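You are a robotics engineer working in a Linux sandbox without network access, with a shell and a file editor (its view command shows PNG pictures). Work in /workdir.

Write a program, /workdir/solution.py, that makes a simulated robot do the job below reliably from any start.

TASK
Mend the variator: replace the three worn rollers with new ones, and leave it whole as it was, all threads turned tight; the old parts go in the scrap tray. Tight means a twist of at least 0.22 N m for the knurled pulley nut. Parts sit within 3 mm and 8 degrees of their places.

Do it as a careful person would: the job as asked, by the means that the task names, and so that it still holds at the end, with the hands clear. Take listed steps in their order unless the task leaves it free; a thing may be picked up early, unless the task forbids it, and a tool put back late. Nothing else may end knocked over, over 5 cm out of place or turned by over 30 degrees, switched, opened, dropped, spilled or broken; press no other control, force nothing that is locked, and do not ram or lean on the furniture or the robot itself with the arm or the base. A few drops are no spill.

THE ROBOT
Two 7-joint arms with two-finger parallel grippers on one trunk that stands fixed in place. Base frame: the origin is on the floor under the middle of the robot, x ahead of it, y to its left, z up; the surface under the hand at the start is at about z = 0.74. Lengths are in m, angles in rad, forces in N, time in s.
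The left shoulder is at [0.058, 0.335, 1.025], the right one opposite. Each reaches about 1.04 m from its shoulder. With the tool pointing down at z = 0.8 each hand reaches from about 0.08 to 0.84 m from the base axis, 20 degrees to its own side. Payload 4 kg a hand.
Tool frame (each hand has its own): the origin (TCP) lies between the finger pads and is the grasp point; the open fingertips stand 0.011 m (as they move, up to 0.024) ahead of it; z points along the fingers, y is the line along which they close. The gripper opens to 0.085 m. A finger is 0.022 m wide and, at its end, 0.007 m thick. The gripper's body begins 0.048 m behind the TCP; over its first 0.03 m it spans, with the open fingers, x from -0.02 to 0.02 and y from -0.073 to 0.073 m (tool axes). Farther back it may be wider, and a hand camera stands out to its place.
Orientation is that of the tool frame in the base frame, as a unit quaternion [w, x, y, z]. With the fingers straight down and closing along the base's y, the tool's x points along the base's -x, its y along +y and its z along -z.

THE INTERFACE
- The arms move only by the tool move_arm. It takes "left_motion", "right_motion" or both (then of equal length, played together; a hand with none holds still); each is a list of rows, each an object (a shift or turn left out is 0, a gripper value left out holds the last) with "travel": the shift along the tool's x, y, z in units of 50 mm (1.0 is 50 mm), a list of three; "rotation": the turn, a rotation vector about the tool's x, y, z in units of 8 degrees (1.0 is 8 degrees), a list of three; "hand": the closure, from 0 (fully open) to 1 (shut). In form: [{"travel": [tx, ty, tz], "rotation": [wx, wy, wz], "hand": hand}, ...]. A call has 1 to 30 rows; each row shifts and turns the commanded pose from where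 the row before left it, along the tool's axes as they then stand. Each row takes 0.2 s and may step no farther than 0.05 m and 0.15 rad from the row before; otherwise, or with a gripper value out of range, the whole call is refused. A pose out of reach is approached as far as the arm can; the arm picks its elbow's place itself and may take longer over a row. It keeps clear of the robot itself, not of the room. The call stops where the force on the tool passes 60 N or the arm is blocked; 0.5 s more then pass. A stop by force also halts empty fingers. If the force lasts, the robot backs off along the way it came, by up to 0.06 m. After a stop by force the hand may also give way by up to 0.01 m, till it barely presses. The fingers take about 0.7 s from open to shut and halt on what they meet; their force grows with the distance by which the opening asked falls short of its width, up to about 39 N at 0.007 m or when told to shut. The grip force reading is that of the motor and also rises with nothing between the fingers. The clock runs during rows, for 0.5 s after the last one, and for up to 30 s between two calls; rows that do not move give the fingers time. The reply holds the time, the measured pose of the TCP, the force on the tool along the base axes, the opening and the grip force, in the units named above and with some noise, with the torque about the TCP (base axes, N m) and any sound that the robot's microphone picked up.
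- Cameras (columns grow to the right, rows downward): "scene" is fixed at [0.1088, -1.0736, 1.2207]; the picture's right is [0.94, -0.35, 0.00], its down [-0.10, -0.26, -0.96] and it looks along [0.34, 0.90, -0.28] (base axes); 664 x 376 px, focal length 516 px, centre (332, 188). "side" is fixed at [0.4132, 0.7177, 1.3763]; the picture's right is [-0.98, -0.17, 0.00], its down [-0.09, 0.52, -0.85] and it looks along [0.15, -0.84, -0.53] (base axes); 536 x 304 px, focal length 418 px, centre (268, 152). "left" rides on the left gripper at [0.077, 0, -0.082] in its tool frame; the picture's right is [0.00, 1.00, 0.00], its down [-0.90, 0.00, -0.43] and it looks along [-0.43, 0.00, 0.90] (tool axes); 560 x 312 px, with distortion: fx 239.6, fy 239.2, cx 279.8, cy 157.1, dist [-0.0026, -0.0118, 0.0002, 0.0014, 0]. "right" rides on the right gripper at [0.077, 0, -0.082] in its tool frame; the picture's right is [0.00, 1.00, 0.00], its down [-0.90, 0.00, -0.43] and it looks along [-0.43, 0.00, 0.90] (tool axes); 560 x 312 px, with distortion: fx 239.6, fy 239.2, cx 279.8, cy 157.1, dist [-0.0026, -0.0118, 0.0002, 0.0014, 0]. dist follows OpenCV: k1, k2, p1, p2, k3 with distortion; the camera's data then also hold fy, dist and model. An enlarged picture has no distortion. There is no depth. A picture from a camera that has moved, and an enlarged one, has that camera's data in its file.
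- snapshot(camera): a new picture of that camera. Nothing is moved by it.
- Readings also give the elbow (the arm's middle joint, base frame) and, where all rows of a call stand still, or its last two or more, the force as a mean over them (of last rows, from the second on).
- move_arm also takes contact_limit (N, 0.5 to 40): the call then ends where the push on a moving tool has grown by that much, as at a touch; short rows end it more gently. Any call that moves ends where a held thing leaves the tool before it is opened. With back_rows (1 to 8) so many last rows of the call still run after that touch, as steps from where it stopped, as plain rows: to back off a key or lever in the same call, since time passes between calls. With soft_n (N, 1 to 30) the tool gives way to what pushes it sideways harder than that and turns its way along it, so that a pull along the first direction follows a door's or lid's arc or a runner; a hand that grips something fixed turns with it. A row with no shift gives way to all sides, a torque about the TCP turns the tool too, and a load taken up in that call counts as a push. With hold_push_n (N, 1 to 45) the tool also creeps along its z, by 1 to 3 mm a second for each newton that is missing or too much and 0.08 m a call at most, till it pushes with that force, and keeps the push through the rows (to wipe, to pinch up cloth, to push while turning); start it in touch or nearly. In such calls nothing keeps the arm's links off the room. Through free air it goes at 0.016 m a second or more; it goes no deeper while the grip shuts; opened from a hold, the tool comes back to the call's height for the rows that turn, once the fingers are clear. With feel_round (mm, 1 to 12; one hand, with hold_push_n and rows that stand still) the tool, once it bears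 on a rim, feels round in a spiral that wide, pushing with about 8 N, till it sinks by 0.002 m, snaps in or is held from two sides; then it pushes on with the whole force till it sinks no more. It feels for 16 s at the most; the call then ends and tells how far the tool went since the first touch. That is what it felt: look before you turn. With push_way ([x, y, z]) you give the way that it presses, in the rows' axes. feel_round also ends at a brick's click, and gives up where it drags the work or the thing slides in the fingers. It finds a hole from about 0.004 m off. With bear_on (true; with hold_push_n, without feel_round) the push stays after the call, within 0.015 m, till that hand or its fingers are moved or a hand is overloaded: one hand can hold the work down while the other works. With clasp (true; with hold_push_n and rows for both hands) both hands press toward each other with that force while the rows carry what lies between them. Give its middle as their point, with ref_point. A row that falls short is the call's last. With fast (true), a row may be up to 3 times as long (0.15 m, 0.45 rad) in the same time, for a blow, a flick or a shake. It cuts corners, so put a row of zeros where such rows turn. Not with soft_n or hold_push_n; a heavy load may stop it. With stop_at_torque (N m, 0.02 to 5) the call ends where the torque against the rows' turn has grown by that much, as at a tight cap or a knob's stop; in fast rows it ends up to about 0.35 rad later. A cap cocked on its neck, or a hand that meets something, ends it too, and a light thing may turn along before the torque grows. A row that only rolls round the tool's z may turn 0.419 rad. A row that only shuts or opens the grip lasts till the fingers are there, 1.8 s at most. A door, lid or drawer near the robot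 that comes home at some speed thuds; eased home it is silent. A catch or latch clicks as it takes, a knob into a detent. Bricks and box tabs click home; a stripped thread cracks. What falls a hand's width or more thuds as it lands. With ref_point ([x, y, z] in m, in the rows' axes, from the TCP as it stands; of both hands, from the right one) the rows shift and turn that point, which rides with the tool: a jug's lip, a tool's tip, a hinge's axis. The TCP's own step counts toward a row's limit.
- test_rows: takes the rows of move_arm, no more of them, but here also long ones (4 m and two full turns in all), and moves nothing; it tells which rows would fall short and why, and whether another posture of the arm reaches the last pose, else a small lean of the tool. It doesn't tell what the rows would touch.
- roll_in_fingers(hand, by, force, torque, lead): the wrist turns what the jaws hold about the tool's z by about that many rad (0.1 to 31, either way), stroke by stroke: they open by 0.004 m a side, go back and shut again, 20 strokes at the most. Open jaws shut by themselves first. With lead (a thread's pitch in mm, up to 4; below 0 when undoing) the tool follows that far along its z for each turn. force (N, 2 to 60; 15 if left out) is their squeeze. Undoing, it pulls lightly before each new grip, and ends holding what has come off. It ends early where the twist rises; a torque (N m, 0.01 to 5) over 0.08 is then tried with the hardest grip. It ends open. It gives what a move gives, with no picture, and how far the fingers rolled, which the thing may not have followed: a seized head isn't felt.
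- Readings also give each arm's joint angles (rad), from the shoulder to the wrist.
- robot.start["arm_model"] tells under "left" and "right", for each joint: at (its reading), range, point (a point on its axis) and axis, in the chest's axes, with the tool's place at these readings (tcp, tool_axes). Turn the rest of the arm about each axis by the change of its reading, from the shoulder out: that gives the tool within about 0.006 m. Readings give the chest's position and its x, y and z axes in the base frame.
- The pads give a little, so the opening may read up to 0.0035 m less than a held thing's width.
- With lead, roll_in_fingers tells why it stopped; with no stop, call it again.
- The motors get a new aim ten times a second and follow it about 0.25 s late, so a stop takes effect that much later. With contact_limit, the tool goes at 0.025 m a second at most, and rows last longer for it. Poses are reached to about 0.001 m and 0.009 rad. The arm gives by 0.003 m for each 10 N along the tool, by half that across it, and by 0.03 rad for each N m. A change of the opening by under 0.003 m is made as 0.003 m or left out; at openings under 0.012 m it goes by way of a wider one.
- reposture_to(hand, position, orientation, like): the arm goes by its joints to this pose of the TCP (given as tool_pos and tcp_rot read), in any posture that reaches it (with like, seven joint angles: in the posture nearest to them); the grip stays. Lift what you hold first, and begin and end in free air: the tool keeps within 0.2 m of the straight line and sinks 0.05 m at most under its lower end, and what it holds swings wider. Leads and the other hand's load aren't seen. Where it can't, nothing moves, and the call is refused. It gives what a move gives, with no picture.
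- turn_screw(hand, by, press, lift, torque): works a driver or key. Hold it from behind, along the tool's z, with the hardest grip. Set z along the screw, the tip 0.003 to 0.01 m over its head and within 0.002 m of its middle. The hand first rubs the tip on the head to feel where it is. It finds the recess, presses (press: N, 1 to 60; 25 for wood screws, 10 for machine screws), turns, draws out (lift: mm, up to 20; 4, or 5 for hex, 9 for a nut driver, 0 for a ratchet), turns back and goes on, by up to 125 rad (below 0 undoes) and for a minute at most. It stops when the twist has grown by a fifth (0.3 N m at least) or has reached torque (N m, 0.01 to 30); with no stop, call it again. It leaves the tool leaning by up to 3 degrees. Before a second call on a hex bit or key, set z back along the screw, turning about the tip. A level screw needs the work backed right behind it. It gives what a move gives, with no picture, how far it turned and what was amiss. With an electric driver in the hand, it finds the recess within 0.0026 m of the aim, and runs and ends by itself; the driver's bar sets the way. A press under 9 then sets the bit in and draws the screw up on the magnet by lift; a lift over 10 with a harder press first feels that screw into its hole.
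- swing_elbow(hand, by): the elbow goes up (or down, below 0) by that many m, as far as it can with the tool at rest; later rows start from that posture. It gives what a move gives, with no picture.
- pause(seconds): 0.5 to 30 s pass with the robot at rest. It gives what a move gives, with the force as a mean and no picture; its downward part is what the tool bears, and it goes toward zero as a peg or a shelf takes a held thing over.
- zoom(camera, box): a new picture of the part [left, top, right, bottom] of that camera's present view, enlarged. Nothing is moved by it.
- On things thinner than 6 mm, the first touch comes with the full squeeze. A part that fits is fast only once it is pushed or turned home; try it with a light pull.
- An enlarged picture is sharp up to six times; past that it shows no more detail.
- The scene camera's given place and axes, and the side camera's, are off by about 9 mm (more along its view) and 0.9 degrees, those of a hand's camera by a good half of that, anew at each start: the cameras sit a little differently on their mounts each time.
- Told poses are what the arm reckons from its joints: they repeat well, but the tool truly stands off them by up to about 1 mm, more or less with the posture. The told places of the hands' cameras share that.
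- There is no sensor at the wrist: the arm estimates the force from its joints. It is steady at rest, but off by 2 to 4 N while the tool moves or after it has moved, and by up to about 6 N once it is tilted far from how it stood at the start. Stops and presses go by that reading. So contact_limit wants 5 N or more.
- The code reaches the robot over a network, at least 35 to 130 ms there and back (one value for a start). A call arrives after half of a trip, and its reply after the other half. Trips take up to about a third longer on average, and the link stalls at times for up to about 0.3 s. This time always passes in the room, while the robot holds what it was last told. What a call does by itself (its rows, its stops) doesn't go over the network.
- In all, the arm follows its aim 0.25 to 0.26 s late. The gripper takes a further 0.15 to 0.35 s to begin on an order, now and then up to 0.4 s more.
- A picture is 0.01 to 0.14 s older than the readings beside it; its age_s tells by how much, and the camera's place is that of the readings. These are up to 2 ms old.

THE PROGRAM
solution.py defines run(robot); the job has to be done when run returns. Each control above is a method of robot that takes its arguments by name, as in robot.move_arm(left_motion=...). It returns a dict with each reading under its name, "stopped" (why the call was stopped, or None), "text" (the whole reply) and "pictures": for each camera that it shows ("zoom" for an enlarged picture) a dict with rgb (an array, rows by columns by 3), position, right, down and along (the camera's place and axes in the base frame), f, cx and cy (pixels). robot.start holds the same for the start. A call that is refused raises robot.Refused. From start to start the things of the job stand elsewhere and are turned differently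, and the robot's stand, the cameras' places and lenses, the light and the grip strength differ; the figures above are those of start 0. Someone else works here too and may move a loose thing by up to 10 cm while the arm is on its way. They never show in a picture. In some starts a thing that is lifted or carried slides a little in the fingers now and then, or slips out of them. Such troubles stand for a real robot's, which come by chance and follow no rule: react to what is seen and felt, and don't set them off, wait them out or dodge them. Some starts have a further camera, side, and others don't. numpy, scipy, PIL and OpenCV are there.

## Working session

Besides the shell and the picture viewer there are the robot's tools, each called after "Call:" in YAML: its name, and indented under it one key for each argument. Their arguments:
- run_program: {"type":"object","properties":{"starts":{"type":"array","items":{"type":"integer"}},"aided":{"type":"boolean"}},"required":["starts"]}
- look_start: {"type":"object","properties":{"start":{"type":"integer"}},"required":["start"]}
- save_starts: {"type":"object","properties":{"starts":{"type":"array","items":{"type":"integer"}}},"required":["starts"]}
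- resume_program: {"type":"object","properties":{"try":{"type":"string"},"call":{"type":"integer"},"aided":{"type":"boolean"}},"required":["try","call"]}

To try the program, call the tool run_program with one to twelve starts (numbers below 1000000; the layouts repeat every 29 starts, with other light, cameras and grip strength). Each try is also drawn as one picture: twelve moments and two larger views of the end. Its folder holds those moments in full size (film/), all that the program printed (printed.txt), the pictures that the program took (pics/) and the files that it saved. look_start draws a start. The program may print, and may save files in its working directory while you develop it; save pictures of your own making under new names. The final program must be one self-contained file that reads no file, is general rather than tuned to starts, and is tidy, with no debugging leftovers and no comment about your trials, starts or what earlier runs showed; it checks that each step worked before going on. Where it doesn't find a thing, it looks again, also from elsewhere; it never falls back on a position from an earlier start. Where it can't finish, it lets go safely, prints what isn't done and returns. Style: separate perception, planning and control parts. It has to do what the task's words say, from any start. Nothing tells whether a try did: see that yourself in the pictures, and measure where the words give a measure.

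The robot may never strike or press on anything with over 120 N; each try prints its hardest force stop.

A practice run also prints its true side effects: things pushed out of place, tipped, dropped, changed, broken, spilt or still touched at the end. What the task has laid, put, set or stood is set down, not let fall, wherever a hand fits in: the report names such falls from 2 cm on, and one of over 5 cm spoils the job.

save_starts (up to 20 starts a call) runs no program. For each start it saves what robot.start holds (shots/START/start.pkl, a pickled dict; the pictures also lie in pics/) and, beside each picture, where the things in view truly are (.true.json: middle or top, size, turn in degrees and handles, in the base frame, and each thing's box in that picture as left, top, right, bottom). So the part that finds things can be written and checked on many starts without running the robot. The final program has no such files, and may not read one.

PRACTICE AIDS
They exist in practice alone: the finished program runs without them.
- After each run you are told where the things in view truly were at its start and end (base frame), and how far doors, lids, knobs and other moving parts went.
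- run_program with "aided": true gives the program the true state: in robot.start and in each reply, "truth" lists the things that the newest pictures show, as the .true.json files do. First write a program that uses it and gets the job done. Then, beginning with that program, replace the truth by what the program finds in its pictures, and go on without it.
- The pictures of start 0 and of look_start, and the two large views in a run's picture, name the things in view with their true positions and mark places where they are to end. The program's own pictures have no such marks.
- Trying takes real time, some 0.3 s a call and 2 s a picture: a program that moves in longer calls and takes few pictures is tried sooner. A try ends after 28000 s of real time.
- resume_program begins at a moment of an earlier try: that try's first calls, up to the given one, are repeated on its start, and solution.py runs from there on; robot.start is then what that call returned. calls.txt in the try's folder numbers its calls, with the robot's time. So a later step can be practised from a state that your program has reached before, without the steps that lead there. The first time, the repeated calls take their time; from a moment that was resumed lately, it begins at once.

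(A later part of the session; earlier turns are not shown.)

```bash
cd /workdir; sed -n 125,380p src/b_percep.py
```

```text
        errors = misfit(step)
        slopes = np.stack([(misfit(step + 1e-5 * np.eye(len(step))[i]) - errors) / 1e-5 for i in free], 1)
        weighted = slopes.T / (softness ** 2 + errors ** 2)
        prior = spread[free] ** -2.0
        step[free] -= np.linalg.solve(weighted @ slopes + np.diag(prior), weighted @ errors + prior * step[free])
    return step


# ---- Outlines: parts known by their edges ---------------------------------------------

class Outline:
    """Sample points on a part's level edges, and the discs on its axis that can hide them.

    A row of edges holds a point, its outward direction and its side: 1 if it shows only on the side
    away from the camera, -1 only on the near side, 0 on both.
    """

    def __init__(self, edges, discs):
        self.edges, self.discs = np.vstack(edges), np.array(discs, float).reshape(-1, 2)

    def on(self, other, height):
        """This outline standing on another one at the given height."""
        return Outline([other.edges, self.edges + np.eye(7)[2] * height],
                       np.vstack([other.discs, self.discs + [0, height]]))

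    def seen(self, view, pose):
        """The points in sight, in the part's frame, with their pixels and the edges' normals there."""
        points, outward, side = self.edges[:, :3], self.edges[:, 3:6], self.edges[:, 6]
        rays = pose.local(view.camera.p) - points
        keep = side * (unit(rays) * outward).sum(1) < 0.03
        for radius, z in self.discs:
            crossing = points + rays * ((z - points[:, 2]) / rays[:, 2])[:, None]
            keep &= (points[:, 2] > z - 1e-4) | (np.hypot(crossing[:, 0], crossing[:, 1]) > radius + 0.0008)
        keep &= view.read(~view.hand, pose(points))
        points, along = points[keep], np.cross(UP, outward[keep])
        pixels = view.project(pose(points))
        tangents = unit(view.project(pose(points + 1e-4 * along)) - pixels)
        return points, pixels, tangents[:, ::-1] * [1, -1]


def circle(radius, z, count, side=0, centre=(0, 0), start=0.0):
    angles = start + np.arange(count) * 2 * np.pi / count
    return np.array([[*(radius * heading(a) + [*centre, z]), *heading(a), side] for a in angles])


def straight(start, end, z, count, yaw, side=0):
    """An edge from start to end, with the outside on its right, turned by yaw about the axis."""
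    frame, start, end = Pose.upright(z * UP, yaw), np.array([*start, 0]), np.array([*end, 0])
    outward = frame.R @ np.cross(unit(end - start), UP)
    return np.array([[*frame(start + (end - start) * (i + 0.5) / count), *outward, side] for i in range(count)])


def plate_outline():
    rim = np.vstack([circle(PLATE_R, PLATE_TOP, 72, 1), circle(PLATE_R, 0, 72, -1)])
    between_slides = abs(wrapped(np.arctan2(rim[:, 1], rim[:, 0]), 2 * np.pi / 3)) > 0.17
    corners = [(SLIDE_TO, SLIDE_HALF), (SLIDE_FROM, SLIDE_HALF), (SLIDE_FROM, -SLIDE_HALF), (SLIDE_TO, -SLIDE_HALF)]
    slides = [straight(a, b, z, 5, yaw, side) for yaw in POST_ANGLES for a, b in zip(corners, corners[1:])
              for z, side in ((SLIDE_TOP, 1), (PLATE_TOP, -1))]
    return Outline([rim[between_slides], circle(HUB_R, HUB_TOP, 24), circle(BORE_R, HUB_TOP, 24), *slides],
                   [(PLATE_R, 0), (PLATE_R, PLATE_TOP), (HUB_R, HUB_TOP)])


def dish_outline():
    foot = [straight((FOOT_HALF, -0.065), (FOOT_HALF, 0.065), z, 16, k * np.pi / 2, side)
            for k in range(4) for z, side in ((FOOT_TOP, 1), (0, -1))]
    bolts = [circle(BOLT_R, BOLT_TOP, 6, 0, (x * BOLT_AT, y * BOLT_AT), np.pi / 6)
             for x, y in product((-1, 1), repeat=2)]
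    return Outline([*foot, *bolts, circle(RIM_R, RIM_TOP, 60)], [(RIM_R, RIM_TOP - 0.002), (RIM_R, RIM_BOTTOM)])


def inside_outline():
    walls = [straight((start, s * y), (0.055, s * y), WALL_TOP, 5, yaw)
             for yaw in SLOT_ANGLES for s in (-1, 1) for start, y in ((0.026, WALL_OUTER), (0.04, WALL_INNER))]
    return Outline([circle(RIM_INNER_R, RIM_TOP, 60), circle(BOSS_R, BOSS_TOP, 20), circle(STUD_R, STUD_TOP, 20),
                    *walls], [(SHAFT_R, NUT_SEAT), (STUD_R, STUD_TOP)])


PLATE_OUTLINE = plate_outline()
NUT_OUTLINE = Outline([circle(NUT_R, NUT_TOP, 48), circle(NUT_HOLE_R, NUT_TOP, 32)],
                      [(NUT_R, 0.0005), (NUT_R, NUT_TOP)])
OPEN_OUTLINE = inside_outline().on(dish_outline(), 0)
COVERED_OUTLINE = PLATE_OUTLINE.on(dish_outline(), BOSS_TOP)
WHOLE_OUTLINE = NUT_OUTLINE.on(COVERED_OUTLINE, NUT_SEAT)


def match_outline(view, outline, guess, reach, yaws=(0.0,), depths=(0.0,)):
    """Slides the outline over the picture; gives the pose that lies best on its edges, and a score."""
    coarse = max(1.0, reach / view.pixel_size(guess.p) / 24)
    image = cv2.resize(np.sqrt(view.image), None, fx=1 / coarse, fy=1 / coarse, interpolation=cv2.INTER_AREA)
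    dx, dy = cv2.Sobel(image, -1, 1, 0) / 8, cv2.Sobel(image, -1, 0, 1) / 8
    bins, span = 12, int(np.ceil(reach / view.pixel_size(guess.p) / coarse))
    across = np.array([np.linalg.norm(dx * np.cos(a) + dy * np.sin(a), axis=2) for a in np.arange(bins) * np.pi / bins])
    strength = np.maximum(across - 1.5 * np.roll(across, bins // 2, 0), 0)
    strength = ndimage.gaussian_filter(strength / (strength + 0.03), (0, 0.7, 0.7))
    windows = np.lib.stride_tricks.sliding_window_view(
        np.pad(strength, ((0, 0), (span, span + 1), (span, span + 1))), (2 * span + 1,) * 2, (1, 2))
    camera, best = view.camera, (0.0, guess)
    for yaw, depth in product(yaws, depths):
        pose = Pose(guess.p + depth * unit(guess.p - camera.p), guess.R @ rotation(yaw * UP))
        _, pixels, normals = outline.seen(view, pose)
        if len(pixels) < 20:
            continue
        x, y = ((pixels + 0.5) / coarse).astype(int).T
        kind = np.round(np.arctan2(normals[:, 1], normals[:, 0]) / np.pi * bins).astype(int) % bins
        scores = windows[kind, y, x].mean(0)
        row, column = np.unravel_index(np.argmax(scores), scores.shape)
        if scores[row, column] > best[0]:
            shift = camera.R @ [column - span, row - span, 0] * coarse * view.pixel_size(pose.p)
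            best = scores[row, column], pose.shifted(shift)
    return best[1], best[0]


def find_edges(view, outline, pose, span):
    """For the outline's points in sight: the points, the nearest strong edge, its normal, and if there is one."""
    points, pixels, normals = outline.seen(view, pose)
    steps = np.arange(-span - 0.5, span + 0.6, 0.5)
    lines = pixels[:, None] + normals[:, None] * steps[:, None]
    lines = np.stack([lines + k * normals[:, None, ::-1] * [1, -1] for k in (-1.2, 0, 1.2)])
    profiles = np.stack([ndimage.map_coordinates(view.image[..., c], [lines[..., 1], lines[..., 0]], order=1,
                                                 mode="nearest").mean(0) for c in range(3)], -1)
    slope = np.linalg.norm(profiles[:, 2:] - profiles[:, :-2], axis=-1)
    peaks = (slope[:, 1:-1] >= slope[:, :-2]) & (slope[:, 1:-1] > slope[:, 2:])
    merit = peaks * np.sqrt(slope[:, 1:-1]) * np.exp(-(steps[2:-2] / span) ** 2)
    rows, i = np.arange(len(points)), np.argmax(merit, 1)
    before, top, after = slope[rows, i], slope[rows, i + 1], slope[rows, i + 2]
    offset = steps[i + 2] + 0.25 * np.clip((after - before) / np.maximum(2 * top - before - after, 1e-6), -2, 2)
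    return points, pixels + normals * offset[:, None], normals, peaks[rows, i] & (top > 0.025)


def edge_misfit(view, edges, pose, camera=None):
    points, found, normals, good = edges
    return ((view.project(pose(points), camera) - found) * normals).sum(1)[good]


def agreement(views, outline, pose):
    """The share of the outline's points in sight that lie on an edge."""
    hits = total = 0
    for view in views:
        edges = find_edges(view, outline, pose, 3)
        hits += (abs(edge_misfit(view, edges, pose)) < max(1.0, 0.0004 / view.pixel_size(pose.p))).sum()
        total += len(edges[0])
    return hits / max(total, 30)


def fit_outline(views, outline, guess, spread, start=None, axes=np.eye(3)):
    """Refines a pose on the pictures' edges. spread says how far it may be from the guess."""
    pose = start or guess
    for span in (6, 4, 3, 2.5):
        edges = [find_edges(view, outline, pose, span) for view in views]
        base = np.r_[(pose.p - guess.p) @ axes, rotation_vector(pose.R @ guess.R.T) @ axes]
        step = solve(lambda s: np.concatenate([edge_misfit(v, e, guess.nudged(s, axes)) for v, e in zip(views, edges)]),
                     spread, span / 3, start=base)
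        pose = guess.nudged(step, axes)
    return pose


def calibrate(views, outline, sightings):
    """Finds the camera's true mount and the variator's pose from pictures of it from several sides.

    sightings are the variator's poses as each picture alone shows it. Gives the pose and its agreement.
    """
    eye = views[0].eye
    edges = [find_edges(view, outline, pose, 3) for view, pose in zip(views, sightings)]
    guess = Pose.upright([*np.mean([pose.p[:2] for pose in sightings], 0), BENCH_Z], sightings[0].yaw)
    spread = [0.05, 0.05, 0.0006, 0, 0, 0.1] + [0.008] * 3 + [0.012] * 3

    def misfit(step):
        pose, error = guess.nudged(step[:6]), Pose().nudged(step[6:])
        return np.concatenate([edge_misfit(v, e, pose, v.told @ error) for v, e in zip(views, edges)])

    step = None
    for softness in (20, 4, 2, 1.5, 1.5):
        step = solve(misfit, spread, softness, start=step)
        pose, eye.error = guess.nudged(step[:6]), Pose().nudged(step[6:])
        if softness < 4:
            edges = [find_edges(view, outline, pose, 3) for view in views]
    return pose, min(agreement([view], outline, pose) for view in views)


def spot_variator(view):
    """The likeliest place of the variator in a wide view, and its score. Its foot borders on bench, not on paper."""
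    best, bench, paper = (None, 0.0), view.colour("bench"), view.colour("paper")
    for blob in blobs(ndimage.binary_dilation(view.colour("foot"), iterations=6), 400):
        middle, (x, y) = view.on_level(blob.mean(0), BENCH_Z + FOOT_TOP), blob.T
        if middle is None or not 0.2 < np.hypot(*middle[:2]) < 1.0 or bench[y, x].sum() < 2 * paper[y, x].sum() + 30:
            continue
        guess = Pose([*middle[:2], BENCH_Z])
        pose, score = match_outline(view, WHOLE_OUTLINE, guess, 0.07, np.radians(np.arange(0, 90, 6)), (-0.01, 0.01))
        if score > best[1]:
            best = Pose.upright(view.on_level(view.project(pose.p), BENCH_Z), pose.yaw), score
    return best


def sight_variator(view, outline, guess):
    """The variator's pose as one near picture shows it, even if the camera's mount is off."""
    quarters = np.arange(4) * np.pi / 2
    rough, _ = match_outline(view, outline, guess, 0.045, np.add.outer(quarters, np.linspace(-0.08, 0.08, 5)).flat,
                             np.linspace(-0.024, 0.024, 5))
    poses = []
    for depth in np.linspace(-0.024, 0.024, 7):
        pose, _ = match_outline(view, outline, rough, 0.012, np.add.outer(quarters, (-0.03, 0, 0.03)).flat, [depth])
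        poses.append(fit_outline([view], outline, pose, [0.01, 0.01, 0.01, 0.015, 0.015, 0.03]))
    return max(poses, key=lambda pose: agreement([view], outline, pose))


def sight_fingers(view):
    """Where the real tool stands from the one that the view was taken for; None if its fingertips do not show."""
    inner, tip = view.opening / 2 + 0.0002, Pose((fingertip(view.opening) - 0.0012) * UP)
    outline = Outline([edge for s in (-1, 1) for edge in (
        straight((0.0087, s * (inner + 0.0015)), (0.0087, s * (inner + 0.006)), 0, 6, 0),
        straight((0.0067, s * inner), (-0.009, s * inner), 0, 12, 0))], [])
    view.hand[:] = False
    guess = view.tool @ tip
    pose, _ = match_outline(view, outline, guess, 0.004, depths=np.linspace(-0.005, 0.005, 11))
    pose = fit_outline([view], outline, guess, [0.002, 0.002, 0.002, 0, 0, 0], pose, view.tool.R)
    return Pose(guess.local(pose.p)) if agreement([view], outline, pose) > 0.75 else None


def nut_on_stud(view, seat):
    """The nut's pose on the stud, which leaves only its height open; None if it is not there."""
    poses = [fit_outline([view], NUT_OUTLINE, seat.shifted(rise * UP), [0.0001, 0.0001, 0.003, 0, 0, 0])
             for rise in np.arange(0, 0.018, 0.002)]
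    pose = max(poses, key=lambda p: agreement([view], NUT_OUTLINE, p))
    return Pose([*seat.p[:2], pose.p[2]], seat.R) if agreement([view], NUT_OUTLINE, pose) > 0.4 else None


# ---- Silhouettes: rollers and the tray, known by their colour --------------------------

DIRECTIONS = np.array([heading(a)[:2] for a in np.arange(32) * np.pi / 16])


def silhouette(view, kind, point, size):
    """The pixels of that colour round the point, or None."""
    mask, scale = view.colour(kind), view.pixel_size(point)
    near = [blob for blob in blobs(ndimage.binary_opening(mask), 0.03 * (size / scale) ** 2)
            if np.linalg.norm(blob - view.project(point), axis=1).min() < 0.5 * size / scale]
    return max(near, key=len) if near else None


def fit_silhouette(sightings, corners, guess, spread, axes=np.eye(3), directions=DIRECTIONS):
    """Fits a convex shape to its silhouettes, given as (view, pixels). Gives the pose and the misfit in metres."""
    extents = [(pixels @ directions.T).max(0) + 0.5 for _, pixels in sightings]

    def misfit(step):
        pose = guess.nudged(step[:6], axes)
        return np.concatenate([((view.project(pose(corners)) @ directions.T).max(0) - extent) * view.pixel_size(guess.p)
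                               + step[6] for (view, _), extent in zip(sightings, extents)])

    step = solve(misfit, [*spread, 0.0004], 0.003, 4)
    step = solve(misfit, [*spread, 0.0004], 0.0006, 4, start=step)
    return guess.nudged(step[:6], axes), np.sqrt(np.mean(misfit(step) ** 2))


def lying(point, yaw):
    """The pose of a roller whose axis lies level, along yaw."""
    return Pose(point, rotation(yaw * UP) @ rotation([0, np.pi / 2, 0]))
```

```bash
cd /workdir; cat src/c_plan.py src/d_control.py
```

```text
# ======================================================================================
# Planning: poses within reach and clear of everything, and the ways between them
# ======================================================================================

MOST_STRETCH = 0.726        # from the shoulder to the wrist
TWIST_MARGIN = 0.8          # kept from the ends of the last joint
ROW_TURN = 0.13
HOVER = 0.045               # how far the tool stands back from a grasp to look at it
SIGHT = np.array([-np.sin(0.26), 0, np.cos(0.26)])      # from a hand's camera past its fingers, in tool axes
TILTS = np.radians([0, 8, 16, 24, 32, 42])
ENDS_HOLD = np.array([0.0, 1.0, 0.0])                   # the axis of a roller held by its ends, in tool axes
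PLAYS = (0.012, 0.007)                                  # how much wider than a roller the fingers may come in
INWARD = 0.003                                          # how far the fingers keep off a channel's middle
TIP_ABOVE = {"nut": 0.003, "plate": 0.005}              # the fingertips over the underside of a gripped part
WIDTH = {"nut": 2 * NUT_R, "plate": 2 * HUB_R}


@dataclass
class Grasp:
    """Where the tool closes, how wide it comes in, and the width that it closes on."""
    tool: Pose
    opening: float
    width: float

    @property
    def hover(self):
        return self.tool.shifted(-HOVER * self.tool.R[:, 2])


def flat_grasp(part, yaw):
    """Takes the nut, or the plate by its hub, from above."""
    width = WIDTH[part.kind]
    grip = Pose((TIP_ABOVE[part.kind] + fingertip(width)) * UP, attitude(yaw - part.pose.yaw))
    return Grasp(part.pose @ grip, width + 0.013, width)


def round_axis(axis, hold, spins):
    """Tool attitudes that put hold (in tool axes) along axis. A spin of zero gives the most upright one."""
    def frame(first, second):
        second = unit(second - first * (first @ second))
        return np.stack([first, second, np.cross(first, second)], 1)

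    upright = frame(axis, np.array([1e-6, 0, -1])) @ frame(hold, UP).T
    return [rotation(axis * spin) @ upright for spin in spins]


def roller_grasp(centre, matrix, width, play, offset=0.0, past=0.001):
    """Takes a roller that lies offset along the tool's x, with the fingertips that far past its middle."""
    return Grasp(Pose(centre - matrix @ [offset, 0, fingertip(width) - past], matrix), width + play, width)


def stations(tool):
    """A pose as six numbers that can be blended: place, tilt and yaw."""
    tilt, yaw = tilt_and_yaw(tool.R)
    return np.array([*tool.p, *tilt[:2], yaw])


def blend(start, end, step):
    """The poses of the rows from one station to another."""
    change = end - start
    count = max(np.linalg.norm(change[:3]) / step, (np.linalg.norm(change[3:5]) + abs(change[5])) / ROW_TURN)
    return [Pose(s[:3], rotation([*s[3:5], 0]) @ attitude(s[5]))
            for s in np.linspace(start, end, int(count) + 2)[1:]]


def line(start, goal, step):
    """The poses of the rows straight to a goal, turning the short way."""
    start, end = stations(start), stations(goal)
    end[5] = start[5] + wrapped(end[5] - start[5])
    return blend(start, end, step)


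class Reach:
    """What one arm can reach with its elbow up."""

    def __init__(self, model, chest):
        self.shoulder, elbow, wrist, tcp = chest([*(model["point"][i] for i in (1, 3, 5)), model["tcp"]])
        self.upper, self.fore, self.hand = np.linalg.norm([elbow - self.shoulder, wrist - elbow, tcp - wrist], axis=1)

    def azimuth(self, point):
        return bearing(point - self.shoulder)

    def to_wrist(self, tool):
        return tool([0, 0, -self.hand]) - self.shoulder

    def limbs(self, tool):
        """The directions of the upper arm and the forearm."""
        wrist = self.to_wrist(tool)
        length, way = np.linalg.norm(wrist), unit(wrist)
        along = (self.upper ** 2 - self.fore ** 2 + length ** 2) / (2 * length)
        elbow = along * way + np.sqrt(max(self.upper ** 2 - along ** 2, 1e-6)) * unit(UP - way * way[2])
        return unit(elbow), unit(wrist - elbow)

    def twist(self, tool):
        """The roll of the last joint, from 0 to 2 pi between its ends."""
        return bearing(-self.limbs(tool)[1] @ tool.R) % (2 * np.pi)

    def allows(self, tool):
        if not 0.3 < np.linalg.norm(self.to_wrist(tool)) < MOST_STRETCH:
            return False
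        upper, fore = self.limbs(tool)
        bend = np.cross(fore, tool.R[:, 2])
        return (fore @ tool.R[:, 2] > -0.35 and bend @ unit(np.cross(upper, fore)) > 0.2
                and abs(self.twist(tool) - np.pi) < np.pi - TWIST_MARGIN)

    def tilted(self, tool, angle):
        """The tool turned about its TCP to point away from the shoulder."""
        return Pose(tool.p, rotation(angle * heading(self.azimuth(tool.p) - np.pi / 2)) @ tool.R)

    def raised(self, tool, height):
        """The tool lifted to the height, and tilted as far as it takes to stay in reach."""
        tool = Pose([*tool.p[:2], max(height, tool.p[2])], tool.R)
        for _ in range(30):
            if np.linalg.norm(self.to_wrist(tool)) < MOST_STRETCH + 0.002:
                break
            tool = self.tilted(tool, 0.02)
        return tool

    def facing(self, point, twist=np.pi):
        """The yaw that gives a hanging tool this twist at the point."""
        return self.azimuth(point) + twist


class Planner:
    """Chooses poses and routes for one arm in the scene."""

    def __init__(self, scene, reach, eye):
        self.scene, self.reach, self.eye = scene, reach, eye

    def gap(self, points, but=None):
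        """How near the points come to anything that stands on the bench."""
        scene = self.scene
        over_cradles = np.hypot(scene.to_cradles(points), np.maximum(points[:, 2] - scene.bench_z - CRADLE_TOP, 0))
        gaps = [0.05, over_cradles.min()]
        for solid in scene.solids(but):
            near = points[(abs(points - solid.pose.p) < np.linalg.norm(solid.half) + 0.05).all(1)]
            gaps.append(solid.gap(near).min(initial=1.0))
        return min(gaps)

    def room(self, poses, opening, held=None, but=None, over_bench=0.0):
        """How near the hand and its load come to anything; the bench counts as that much higher."""
        shape = hand_points(round(opening, 3))
        shape = np.vstack([shape, held.points]) if held else shape
        points = np.vstack([pose(shape) for pose in poses])
        return min(self.gap(points, but), points[:, 2].min() - self.scene.bench_z - over_bench)

    def route(self, tool, twist, goal, opening, held, step):
        """The rows' poses up, across and down to the goal, as low as is safe."""
        swing = self.reach.twist(goal) - twist + wrapped(self.reach.azimuth(goal.p) - self.reach.azimuth(tool.p))
        at_ends = min(0.006, self.room([tool, goal], opening, held) - 0.001)
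        for height in self.scene.bench_z + np.arange(0.05, 0.33, 0.015):
            corners = [stations(p) for p in (tool, self.reach.raised(tool, height), self.reach.raised(goal, height), goal)]
            for before, corner, turn in zip(corners, corners[1:], (0, swing, 0)):
                corner[5] = before[5] + turn + wrapped(corner[5] - before[5] - turn)
            legs = list(zip(corners, corners[1:]))
            if (self.room(blend(*legs[1], 0.015), opening, held, over_bench=0.022) > 0.011
                    and self.room(blend(*legs[0], 0.015) + blend(*legs[2], 0.015), opening, held) > at_ends):
                rows = [blend(*leg, step) for leg in legs if abs(leg[1] - leg[0]).max() > 1e-4]
                return [pose for leg in rows for pose in leg + leg[-1:]]
        raise Trouble("there is no clear way for the hand")

    # ---- Where to look from

    def viewpoints(self, point, distance, twists, opening, held=None, tilts=TILTS, depth=0.035):
        """For each twist in turn, the least tilted pose from which the camera sees to that depth round the point."""
        for twist in twists:
            for tilt in tilts:
                matrix = self.reach.tilted(Pose(point, attitude(self.reach.facing(point, twist))), tilt).R
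                tool = Pose(point - matrix @ (self.eye.mount.p + distance * SIGHT), matrix)
                ray = point + np.outer(np.linspace(depth, distance, 20), -matrix @ SIGHT)
                if (self.reach.allows(tool) and self.room([tool], opening, held, over_bench=0.025) > 0.02
                        and self.gap(ray) > 0.012):
                    yield tool
                    break

    def viewpoint(self, point, distance, twist, opening, held=None):
        """The pose that sees the point with the twist nearest to the given one, or None."""
        twists = sorted(np.linspace(1, 2 * np.pi - 1, 11), key=lambda t: abs(t - twist))
        return next(self.viewpoints(point, distance, twists, opening, held), None)

    # ---- Where to grip

    def slot_grasp(self, slot):
        """Holds a roller in its channel, a little inward, where the fingers clear the posts."""
        outward = unit((slot.p - self.scene.variator.p) * [1, 1, 0])
        for lean in np.radians([0, 2, 4, 6, 8]):
            grasps = [roller_grasp(slot.p, matrix, 2 * ROLLER_HALF, 0.005, INWARD * np.sign(matrix[:, 0] @ outward))
                      for sign in (1, -1) for matrix in round_axis(sign * slot.R[:, 2], ENDS_HOLD, (lean, -lean))]
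            grasps = [grasp for grasp in grasps if self.reach.allows(grasp.tool) and self.reach.allows(grasp.hover)]
            if grasps:
                return min(grasps, key=lambda grasp: abs(self.reach.twist(grasp.tool) - np.pi))
        raise Trouble("a channel is out of reach")

    def best_grasp(self, part, grasps, least_room):
        """The grasp that is upright and has room, if there is one."""
        best, lowest = None, np.inf
        for grasp in sorted(grasps, key=lambda grasp: grasp.tool.tilt):
            cost = grasp.tool.tilt
            if (cost < lowest and grasp.tool.R[2, 2] < -0.65
                    and self.reach.allows(grasp.tool) and self.reach.allows(grasp.hover)):
                room = self.room(line(grasp.hover, grasp.tool, 0.016), grasp.opening, but=part)
                cost += 60 * max(0.0, 0.008 - room) + 0.05 * abs(self.reach.twist(grasp.tool) - np.pi)
                if room > least_room and cost < lowest:
                    best, lowest = grasp, cost
        return best

    def ends_grasp(self, roller, offset=0.0):
        """Takes a lying roller by its ends, as it must be held to go into a channel."""
        grasps = [roller_grasp(roller.pose.p, matrix, 2 * ROLLER_HALF, play, offset)
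                  for sign, play in product((1, -1), PLAYS)
                  for matrix in round_axis(sign * roller.pose.R[:, 2], ENDS_HOLD, np.radians(np.arange(-35, 36, 5)))]
        return self.best_grasp(roller, grasps, 0.003)

    def side_grasp(self, roller):
        """Takes a roller across. One that stands is taken at a slant, so that it can be laid down."""
        standing = roller.pose.tilt < 0.5
        slants = np.radians([-45, 45] if standing else np.arange(-40, 41, 8))
        spins = np.radians(np.arange(0, 360, 15) if standing else np.arange(-16, 17, 8))
        grasps = [roller_grasp(roller.pose.p + 0.002 * standing * UP, matrix, 2 * ROLLER_R, play,
                               past=0.004 - 0.005 * abs(np.sin(slant)))
                  for sign, slant, play in product((1, -1), slants, PLAYS)
                  for matrix in round_axis(sign * roller.pose.R[:, 2], rotation([0, -slant, 0])[:, 0], spins)]
        return self.best_grasp(roller, grasps, 0.0015)

    def any_grasp(self, roller):
        grasps = filter(None, [self.ends_grasp(roller), self.side_grasp(roller)])
        return min(grasps, key=lambda grasp: grasp.tool.tilt, default=None)

    # ---- Where to put down

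    def resting(self, held, point, tool):
        """Tool poses that rest the held part on the point, the most upright and least turned first."""
        present = (tool @ held.pose).yaw
        if held.kind in WIDTH:
            matrices = [rotation((present + turn) * UP) @ held.pose.R.T for turn in np.arange(12) * np.pi / 6]
        else:
            point = point + ROLLER_R * UP
            matrices = [matrix for yaw in np.arange(16) * np.pi / 8
                        for matrix in round_axis(heading(yaw), held.pose.R[:, 2], np.radians(np.arange(-28, 29, 7)))]
        poses = [Pose(point - matrix @ held.pose.p, matrix) for matrix in matrices]
        poses = [pose for pose in poses if self.reach.allows(pose) and self.reach.allows(pose.shifted(0.03 * UP))]
        return sorted(poses, key=lambda pose: pose.tilt + 0.04 * abs(self.reach.twist(pose) - self.reach.twist(tool))
                      + 0.06 * abs(self.reach.twist(pose) - np.pi))

    def free_spot(self, held, tool, opening, taker):
        """The tool pose that sets the held part down on bare bench, where the taker's arm can pick it up."""
        scene = self.scene
        radius = PLATE_R if held.kind == "plate" else NUT_R
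        points = scene.cells[::4, ::4].reshape(-1, 3) * [1, 1, 0] + scene.bench_z * UP
        free = scene.distance_map(~scene.bare)(points) - radius
        points, free = points[free > 0.012], free[free > 0.012]
        for solid in scene.solids():
            free = np.minimum(free, solid.gap(points + 0.01 * UP) - radius - 0.015)
        stretch = apart(points, taker.shoulder)
        cost = (apart(points, scene.variator.p) + 0.3 * apart(points, tool.p) + 6 * np.maximum(0.045 - free, 0)
                + 3 * np.maximum(abs(stretch - 0.56) - 0.08, 0))
        for index in np.argsort(cost)[:400]:
            if free[index] > 0 and abs(stretch[index] - 0.55) < 0.14:
                for pose in self.resting(held, points[index], tool)[:4]:
                    if self.room([pose], opening) > 0.002:
                        return pose
        raise Trouble(f"there is no free spot for the {held.kind}")

    def tray_spot(self, held, tool, opening):
        """The tool pose that lays the held roller in the tray, clear of its walls and of the others."""
        tray, best, lowest = self.scene.tray, None, np.inf
        for x, y in product(np.linspace(-0.042, 0.042, 7), np.linspace(-0.02, 0.02, 3)):
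            point = tray([x, y, TRAY_FLOOR])
            for pose in self.resting(held, point, tool)[:8]:
                if pose.tilt < lowest:
                    room = self.room(line(pose.shifted(0.03 * UP), pose, 0.016), opening, held)
                    cost = pose.tilt + 150 * max(0.0, 0.004 - room) + 0.5 * apart(point, tool.p)
                    if room > 0.001 and cost < lowest:
                        best, lowest = pose, cost
        if best is None:
            raise Trouble("the tray is out of reach")
        return best
# ======================================================================================
# Control: moving, gripping and looking with one hand
# ======================================================================================

BRISK, LADEN, CAREFUL, CREEP = 0.04, 0.025, 0.008, 0.0015       # lengths of a row
TOUCH = 7.0
USUAL_POSTURE = [0.0, 0.35, -0.4, 1.45, 0.15, 1.45]              # all joints but the last


class Hand:
    """One arm with its gripper and its camera. held is the part in the fingers, placed in the tool frame."""

    def __init__(self, robot, side, scene):
        self.robot, self.side, self.readings = robot, side, robot.start
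        model = robot.start["arm_model"][side]
        self.roll_sense = np.sign(np.dot(model["axis"][6], model["tool_axes"][2]))
        self.eye = Eye(robot.start["pictures"][side], self.told)
        self.reach = Reach(model, Pose(robot.start["chest position"], np.array(robot.start["chest axes"]).T))
        self.plan = Planner(scene, self.reach, self.eye)
        self.held = None
        self.held_width = 0.0
        self.lost_at = None

    @property
    def told(self):
        w, x, y, z = self.readings[self.side + "_tcp_rot"]
        return Pose(self.readings[self.side + "_tool_pos"], Rotation.from_quat([x, y, z, w]).as_matrix())

    @property
    def tool(self):
        return self.told @ self.eye.fingers

    @property
    def opening(self):
        return self.readings[self.side + "_grip_width"]

    @property
    def joints(self):
        return self.readings[self.side + "_joint angles"]

    @property
    def twist(self):
        return np.pi - self.roll_sense * self.joints[6]

    def send(self, rows, **options):
        """One call to the arm. Gives the reason if it was stopped."""
        self.readings = self.robot.move_arm(**{self.side + "_motion": rows}, **options)
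        stopped = self.readings["stopped"]
        if self.held and stopped:
            self.readings = self.robot.pause(seconds=0.5)
        if self.held and self.opening < self.held_width - 0.006:
            kind, self.held, self.lost_at = self.held.kind, None, self.tool.p
            raise Trouble(f"the {kind} slipped out of the fingers")
        return stopped

    def play(self, poses, **options):
        """Runs through the poses. Tells whether a touch that was asked for ended the move."""
        for first in range(0, len(poses), 30):
            chunk = [self.told] + [pose @ self.eye.fingers.inverse() for pose in poses[first:first + 30]]
            steps = [before.inverse() @ pose for before, pose in zip(chunk, chunk[1:])]
            stopped = self.send([{"travel": (step.p / 0.05).tolist(),
                                  "rotation": (rotation_vector(step.R) / np.radians(8)).tolist()} for step in steps],
                                **options)
            if stopped and "contact_limit" in options:
                return True
            miss = self.told.inverse() @ chunk[-1]
            if stopped or np.linalg.norm(miss.p) > 0.008 or np.linalg.norm(rotation_vector(miss.R)) > 0.02:
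                raise Trouble(f"the {self.side} arm did not get there ({stopped or 'out of reach'})")
        return False

    def travel(self, goal):
        """Goes to the goal over everything that is in the way."""
        self.play(self.plan.route(self.tool, self.twist, goal, self.opening, self.held, LADEN if self.held else BRISK))

    def straighten(self):
        """Brings the arm into its usual posture, with the elbow up, if it has left it."""
        if abs(self.joints[0]) > 1.6 or abs(self.twist - self.reach.twist(self.tool)) > 0.5:
            self.slide(self.reach.raised(self.tool, BENCH_Z + 0.28), BRISK)
            self.readings = self.robot.reposture_to(
                hand=self.side, position=self.told.p.tolist(), orientation=self.readings[self.side + "_tcp_rot"],
                like=[*USUAL_POSTURE, self.joints[6]])

    def slide(self, goal, step=CAREFUL):
        self.play(line(self.tool, goal, step) + [goal])

    def back_off(self, distance=HOVER):
        self.slide(self.tool.shifted(-distance * self.tool.R[:, 2]))

    def arrive(self, goal, within=0.0003):
        """Comes down on the goal exactly. The joints stick, so each correction takes a new run-up."""
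        behind = goal.shifted(-0.006 * goal.R[:, 2])
        for _ in range(4):
            self.play(line(self.tool, behind, CAREFUL) + [behind] + line(behind, goal, 0.003))
            if np.linalg.norm(goal.local(self.tool.p)[:2]) < within:
                break

    def touch(self, goal, step=CREEP):
        """Creeps toward the goal till it is there or bears on something. A first stop is tried once more."""
        way = unit(goal.p - self.tool.p)
        for _ in range(4):
            before = self.tool
            rest = before.shifted(way * ((goal.p - before.p) @ way))
            if not self.play(line(before, rest, step), contact_limit=TOUCH):
                return False
            if np.linalg.norm(self.tool.p - before.p) < 0.001:
                break
        return True

    def open(self, opening):
        self.held = None
        if abs(opening - self.opening) > 0.001:
            self.send([{"hand": max(0.0, 1 - opening / FULL_OPENING)}, {}])

    def close_in(self, grasp, part, within=0.0003):
        """Goes down round the part and grips it."""
        self.arrive(grasp.tool @ Pose(-0.025 * UP), within)
        self.touch(grasp.tool, 0.003)
        if np.linalg.norm(self.tool.p - grasp.tool.p) > 0.003:
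            raise Trouble(f"the fingers met something over the {part.kind}")
        self.grip(part, grasp.width)

    def grip(self, part, width):
        """Shuts the fingers on the part, which must have that width."""
        self.send([{"hand": 1.0}, {}, {}])
        if abs(self.opening - width) > 0.004:
            self.open(width + 0.006)
            raise Trouble(f"the fingers missed the {part.kind}")
        self.held, self.held_width = Part(part.kind, self.tool.inverse() @ part.pose), self.opening

    def spin(self, angle, torque):
        """Turns the nut on its thread with the fingers. Gives the reason if it ended early."""
        self.readings = self.robot.roll_in_fingers(hand=self.side, by=angle, force=25, torque=torque,
                                                   lead=float(np.sign(angle) * THREAD_PITCH * 1000))
        return self.readings["stopped"] or ""

    def look(self, point=None, radius=None, at_load=False):
        """A view of everything, or an enlarged one of the ball round a point."""
        box = [0, 0, *self.eye.size.tolist()] if point is None else self.eye.box_round(self.tool, point, radius)
        view = View(self.robot.zoom(camera=self.side, box=box)["pictures"]["zoom"], self.eye, self.opening)
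        if self.held and not at_load:
            view.hand |= view.cover(placed(self.held.solids, view.tool), 0.004)
        return view
```

```bash
cd /workdir; sed -n 1,270p src/e_job.py
```

```text
# ======================================================================================
# The job
# ======================================================================================

TIGHTENING_TORQUE = 0.4
LOOK_DISTANCE, SURVEY_DISTANCE = 0.19, 0.34
COUNTS = {"plate": 1, "nut": 1, "new roller": 3, "worn roller": 3}
MOST_FAILURES, MOST_STEPS = 8, 150

# Small changes of aim, in tool axes, for a part that does not go in at once.
PLATE_NUDGES = [[x, 0, 0, 0, 0, turn] for x, turn in
                [(0, 0), (0, 0.015), (0, -0.015), (0.001, 0), (-0.001, 0), (0, 0.035), (0, -0.035)]]
NUT_NUDGES = [[0] * 6] + [[*radius * heading(angle), 0, 0, 0] for radius, count in ((0.0013, 6), (0.0026, 6))
                          for angle in np.arange(count) * 2 * np.pi / count]
ROLLER_NUDGES = [[0, y, 0, 0, 0, 0] for y in (0, 0.0008, -0.0008, 0.0016, -0.0016)]


class Job:
    """The steps of the repair. One hand, the nearer, does the work; the other fetches what is out of its reach."""

    def __init__(self, robot):
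        self.robot = robot
        self.scene = Scene()
        self.hands = [Hand(robot, side, self.scene) for side in ("left", "right")]
        self.hand, self.helper = self.hands
        self.surveyed = self.channels_checked = self.tray_checked = self.tight = False
        self.misfit = None              # the held part, if it has to be set down and gripped anew
        self.nut_seat_z = None
        self.last_trouble_at = None

    # ---- What to do next

    @property
    def renewed(self):
        return self.scene.channels is not None and self.scene.channels.count("new roller") == 3

    def missing(self):
        """The kinds of which a part is not accounted for."""
        scene = self.scene
        known = ([part.kind for part in scene.parts + [hand.held for hand in self.hands] if part]
                 + scene.fitted + (scene.channels or ["worn roller"] * 3))
        return [kind for kind, count in COUNTS.items() if known.count(kind) < count]

    def next_step(self):
        """The step that the state of things calls for, with its arguments; None when the job is done."""
        scene, hand = self.scene, self.hand
        strays = [part for part in scene.loose("worn roller") if not scene.in_tray(part.pose.p)]
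        if not hand.eye.calibrated:
            return self.find_variator,
        if self.helper.held:
            return self.put_aside, self.helper
        if hand.held:
            return self.step_with(hand.held)
        if not self.surveyed:
            return self.survey,
        if not scene.fitted and not self.channels_checked:
            return self.look_in_channels,
        if self.missing():
            return self.find_missing,
        if strays:
            return self.take_stray, strays[0]
        if not self.renewed:
            if scene.fitted:
                return (self.take_off_nut if "nut" in scene.fitted else self.take_off_plate),
            if "worn roller" in scene.channels:
                return self.take_out_roller, scene.channels.index("worn roller")
            return self.take_new_roller, scene.channels.index(None)
        for kind in ("plate", "nut"):
            if kind not in scene.fitted:
                return self.take_flat, scene.loose(kind)[0]
        if not self.tight:
            return self.tighten_nut,
        return None if self.tray_checked else (self.look_in_tray,)

    def step_with(self, held):
        scene = self.scene
        if held.kind == "worn roller":
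            return self.put_in_tray,
        if held is not self.misfit:
            if held.kind == "new roller" and not scene.fitted and None in scene.channels:
                return self.seat_roller, scene.channels.index(None)
            if held.kind == "plate" and self.renewed:
                return self.seat_plate,
            if held.kind == "nut" and self.renewed and scene.fitted:
                return self.start_nut,
        return self.put_aside, self.hand

    def run(self):
        """Works till the job is done or the same step keeps failing. Gives what went wrong, if it is not done."""
        failures = Counter()
        for _ in range(MOST_STEPS):
            step = self.next_step()
            if step is None:
                return None
            try:
                step[0](*step[1:])
            except (Trouble, self.robot.Refused) as trouble:
                failures[step[0]] += 1
                if failures[step[0]] >= MOST_FAILURES:
                    return str(trouble)
                self.recover()
        return "the work does not come to an end"

    def recover(self):
        """After a step went wrong: gets the hands clear, and doubts what may have changed."""
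        for hand in self.hands:
            with suppress(Trouble, self.robot.Refused):
                if hand.lost_at is not None:
                    self.last_trouble_at, hand.lost_at, self.channels_checked = hand.lost_at, None, False
                if hand.plan.room([hand.tool], hand.opening, hand.held) < 0.015:
                    hand.back_off()
                if not hand.held:
                    hand.open(max(hand.opening, 0.03))
                    hand.straighten()
                if hand is self.helper and not hand.held:
                    self.rest(hand)

    def withdraw(self):
        """Sets down whatever is still held and takes both hands away."""
        for hand in self.hands:
            with suppress(Trouble, self.robot.Refused):
                if hand.held:
                    self.put_aside(hand)
            with suppress(Trouble, self.robot.Refused):
                self.rest(hand)

    def undone(self):
        """What is left of the job, in words."""
        scene = self.scene
        scrapped = sum(scene.in_tray(part.pose.p) for part in scene.loose("worn roller"))
        return [words for words, done in (("the new rollers are not all in", self.renewed),
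                                          ("the worn rollers are not all in the tray", scrapped >= 3),
                                          ("the ramp plate is off", "plate" in scene.fitted),
                                          ("the nut is not tight", self.tight)) if not done]

    # ---- Finding things

    def find_variator(self):
        scene = self.scene
        for hand in self.hands:
            hand.straighten()
        for shift in ([0, 0, 0], [0.1, 0, 0], [0, 0.12, 0], [-0.15, 0, 0.03]):
            sightings = []
            for hand, sign in zip(self.hands, (1, -1)):
                if any(shift):
                    hand.slide(hand.reach.raised(hand.tool.shifted(np.multiply(shift, [1, sign, 1])), 0), BRISK)
                view = hand.look()
                sightings.append((*spot_variator(view), view))
            scene.variator, score, view = max(sightings, key=lambda sighting: sighting[1])
            if score > 0.3:
                scene.note_leaflet(view)
                self.hand, self.helper = sorted(self.hands, key=lambda h: apart(h.reach.shoulder, scene.variator.p))
                self.rest(self.helper)
                scene.variator = self.calibrate(self.hand)
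                return
        raise Trouble("the variator is not in sight")

    def rest(self, hand):
        """Takes a hand up and out of the way, to its own side."""
        side = np.sign(hand.reach.shoulder[1])
        point = hand.reach.shoulder + [0.4, side * 0.14, 0]
        if np.linalg.norm(hand.tool.p - point) > 0.02:
            hand.travel(Pose(point, attitude(hand.reach.facing(point, np.clip(hand.twist, 1.2, 2 * np.pi - 1.2)))))

    def calibrate(self, hand):
        """Looks at the variator from several sides to learn how the camera sits. Gives the variator's pose."""
        scene, views, sightings = self.scene, [], []
        guess, twists = scene.variator, np.linspace(1.1, 2 * np.pi - 1.1, 3)[::1 if hand.twist < np.pi else -1]
        hand.open(FULL_OPENING)
        for distance, stands, tilts in ((0.3, twists[:2], (0.35, 0.5, 0.7)), (LOOK_DISTANCE, twists[::-1], TILTS)):
            for pose in hand.plan.viewpoints(guess(BOSS_TOP * UP), distance, stands, hand.opening, None, tilts, 0.06):
                hand.travel(pose)
                views.append(hand.look(guess(0.05 * UP), 0.105))
                sightings.append(sight_variator(views[-1], scene.outline(), guess))
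                guess = Pose.upright([*sightings[-1].p[:2], BENCH_Z], sightings[-1].yaw)
        if len(views) < 3:
            raise Trouble("the variator cannot be seen from enough sides")
        pose, share = calibrate(views, scene.outline(), sightings)
        if share < 0.4:
            raise Trouble("the variator does not look as it should")
        hand.open(0.045)
        fingers = sight_fingers(hand.look(hand.tool([0, 0, 0.01]), 0.026))
        if fingers is None:
            raise Trouble("the camera does not show the fingertips")
        hand.eye.fingers, hand.eye.calibrated = fingers, True
        return pose

    def inspect(self, hand, point, distance=LOOK_DISTANCE):
        """Brings the camera over the point and notes what it shows."""
        pose = hand.plan.viewpoint(point, distance, hand.twist, hand.opening, hand.held)
        if pose is None:
            raise Trouble("a place cannot be looked at")
        hand.travel(pose)
        self.scene.note(hand.look(), self.missing())

    def search(self, near, found, thorough=0.0):
        """Looks over the bench outward from a point, at least as far as thorough, till found() says so."""
        scene, hand = self.scene, self.hand
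        scene.seen[:] = False
        x, y = np.meshgrid(np.arange(0.3, 0.86, 0.08), np.arange(-0.48, 0.5, 0.08))
        points = np.stack([x.ravel(), y.ravel(), np.full(x.size, scene.bench_z)], 1)
        for point in sorted(points, key=lambda p: apart(p, near)):
            if found() and apart(point, near) > thorough:
                break
            if scene.unseen(point) and hand.plan.viewpoint(point, SURVEY_DISTANCE, np.pi, hand.opening, hand.held):
                self.inspect(hand, point, SURVEY_DISTANCE)
        return found()

    def survey(self):
        scene = self.scene
        scene.bench_z, scene.leaflet = scene.variator.p[2], None
        if not self.search(scene.variator.p, lambda: scene.tray and not self.missing(), 0.24):
            raise Trouble("the tray and three new rollers are not all in sight")
        self.surveyed = True

    def find_missing(self):
        near = self.scene.variator.p if self.last_trouble_at is None else self.last_trouble_at
        if not self.search(near, lambda: not self.missing()):
            self.channels_checked = False
            raise Trouble(f"a {self.missing()[0]} cannot be found")

    def two_views(self, hand, point, radius):
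        """Enlarged views of a point from two sides."""
        views = []
        for _ in range(2):
            twist = hand.twist + len(views) * np.copysign(1.7, np.pi - hand.twist)
            pose = hand.plan.viewpoint(point, LOOK_DISTANCE, twist, hand.opening, hand.held)
            if pose is None:
                raise Trouble("a place cannot be looked at")
            hand.travel(pose)
            views.append(hand.look(point, radius))
        return views

    def measure(self, hand, part):
        """Finds exactly how a loose part lies."""
        self.last_trouble_at = part.pose.p
        self.inspect(hand, part.pose.p)
        if part in self.scene.parts:
            pose = locate(part, self.two_views(hand, part.pose.p, SIZE[part.kind] + 0.02), self.scene.bench_z)
            if pose is not None:
                part.pose = pose
                return
            self.scene.parts.remove(part)
        raise Trouble(f"the {part.kind} is not where it was")

    def sight_in(self, point, radius):
        """The variator's pose as the camera shows it from here: the arm's errors differ from place to place."""
        scene = self.scene
        view = self.hand.look(point, radius)
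        pose = fit_outline([view], scene.outline(), scene.variator, [0.001, 0.001, 0, 0, 0, 0.002])
        if agreement([view], scene.outline(), pose) < 0.4:
            raise Trouble("the variator does not look as it should")
        return pose

    # ---- Taking and putting

    def take(self, hand, part, grasp):
        """Picks a loose part up, after a last look from over it."""
        hand.open(grasp.opening)
        hand.travel(grasp.hover)
        pose = locate_again(part, hand.look(part.pose.p, SIZE[part.kind] + 0.012))
        if pose is None:
            raise Trouble(f"the {part.kind} has been moved")
        shift = Pose.upright(pose.p, turn_between(part, pose)) @ Pose(-part.pose.p)
        part.pose, tool = shift @ part.pose, shift @ grasp.tool
        hand.close_in(Grasp(tool, grasp.opening, grasp.width), part, 0.0006)
        self.scene.parts.remove(part)
        hand.slide(hand.tool.shifted(0.03 * UP))

    def check_hold(self, hand):
```

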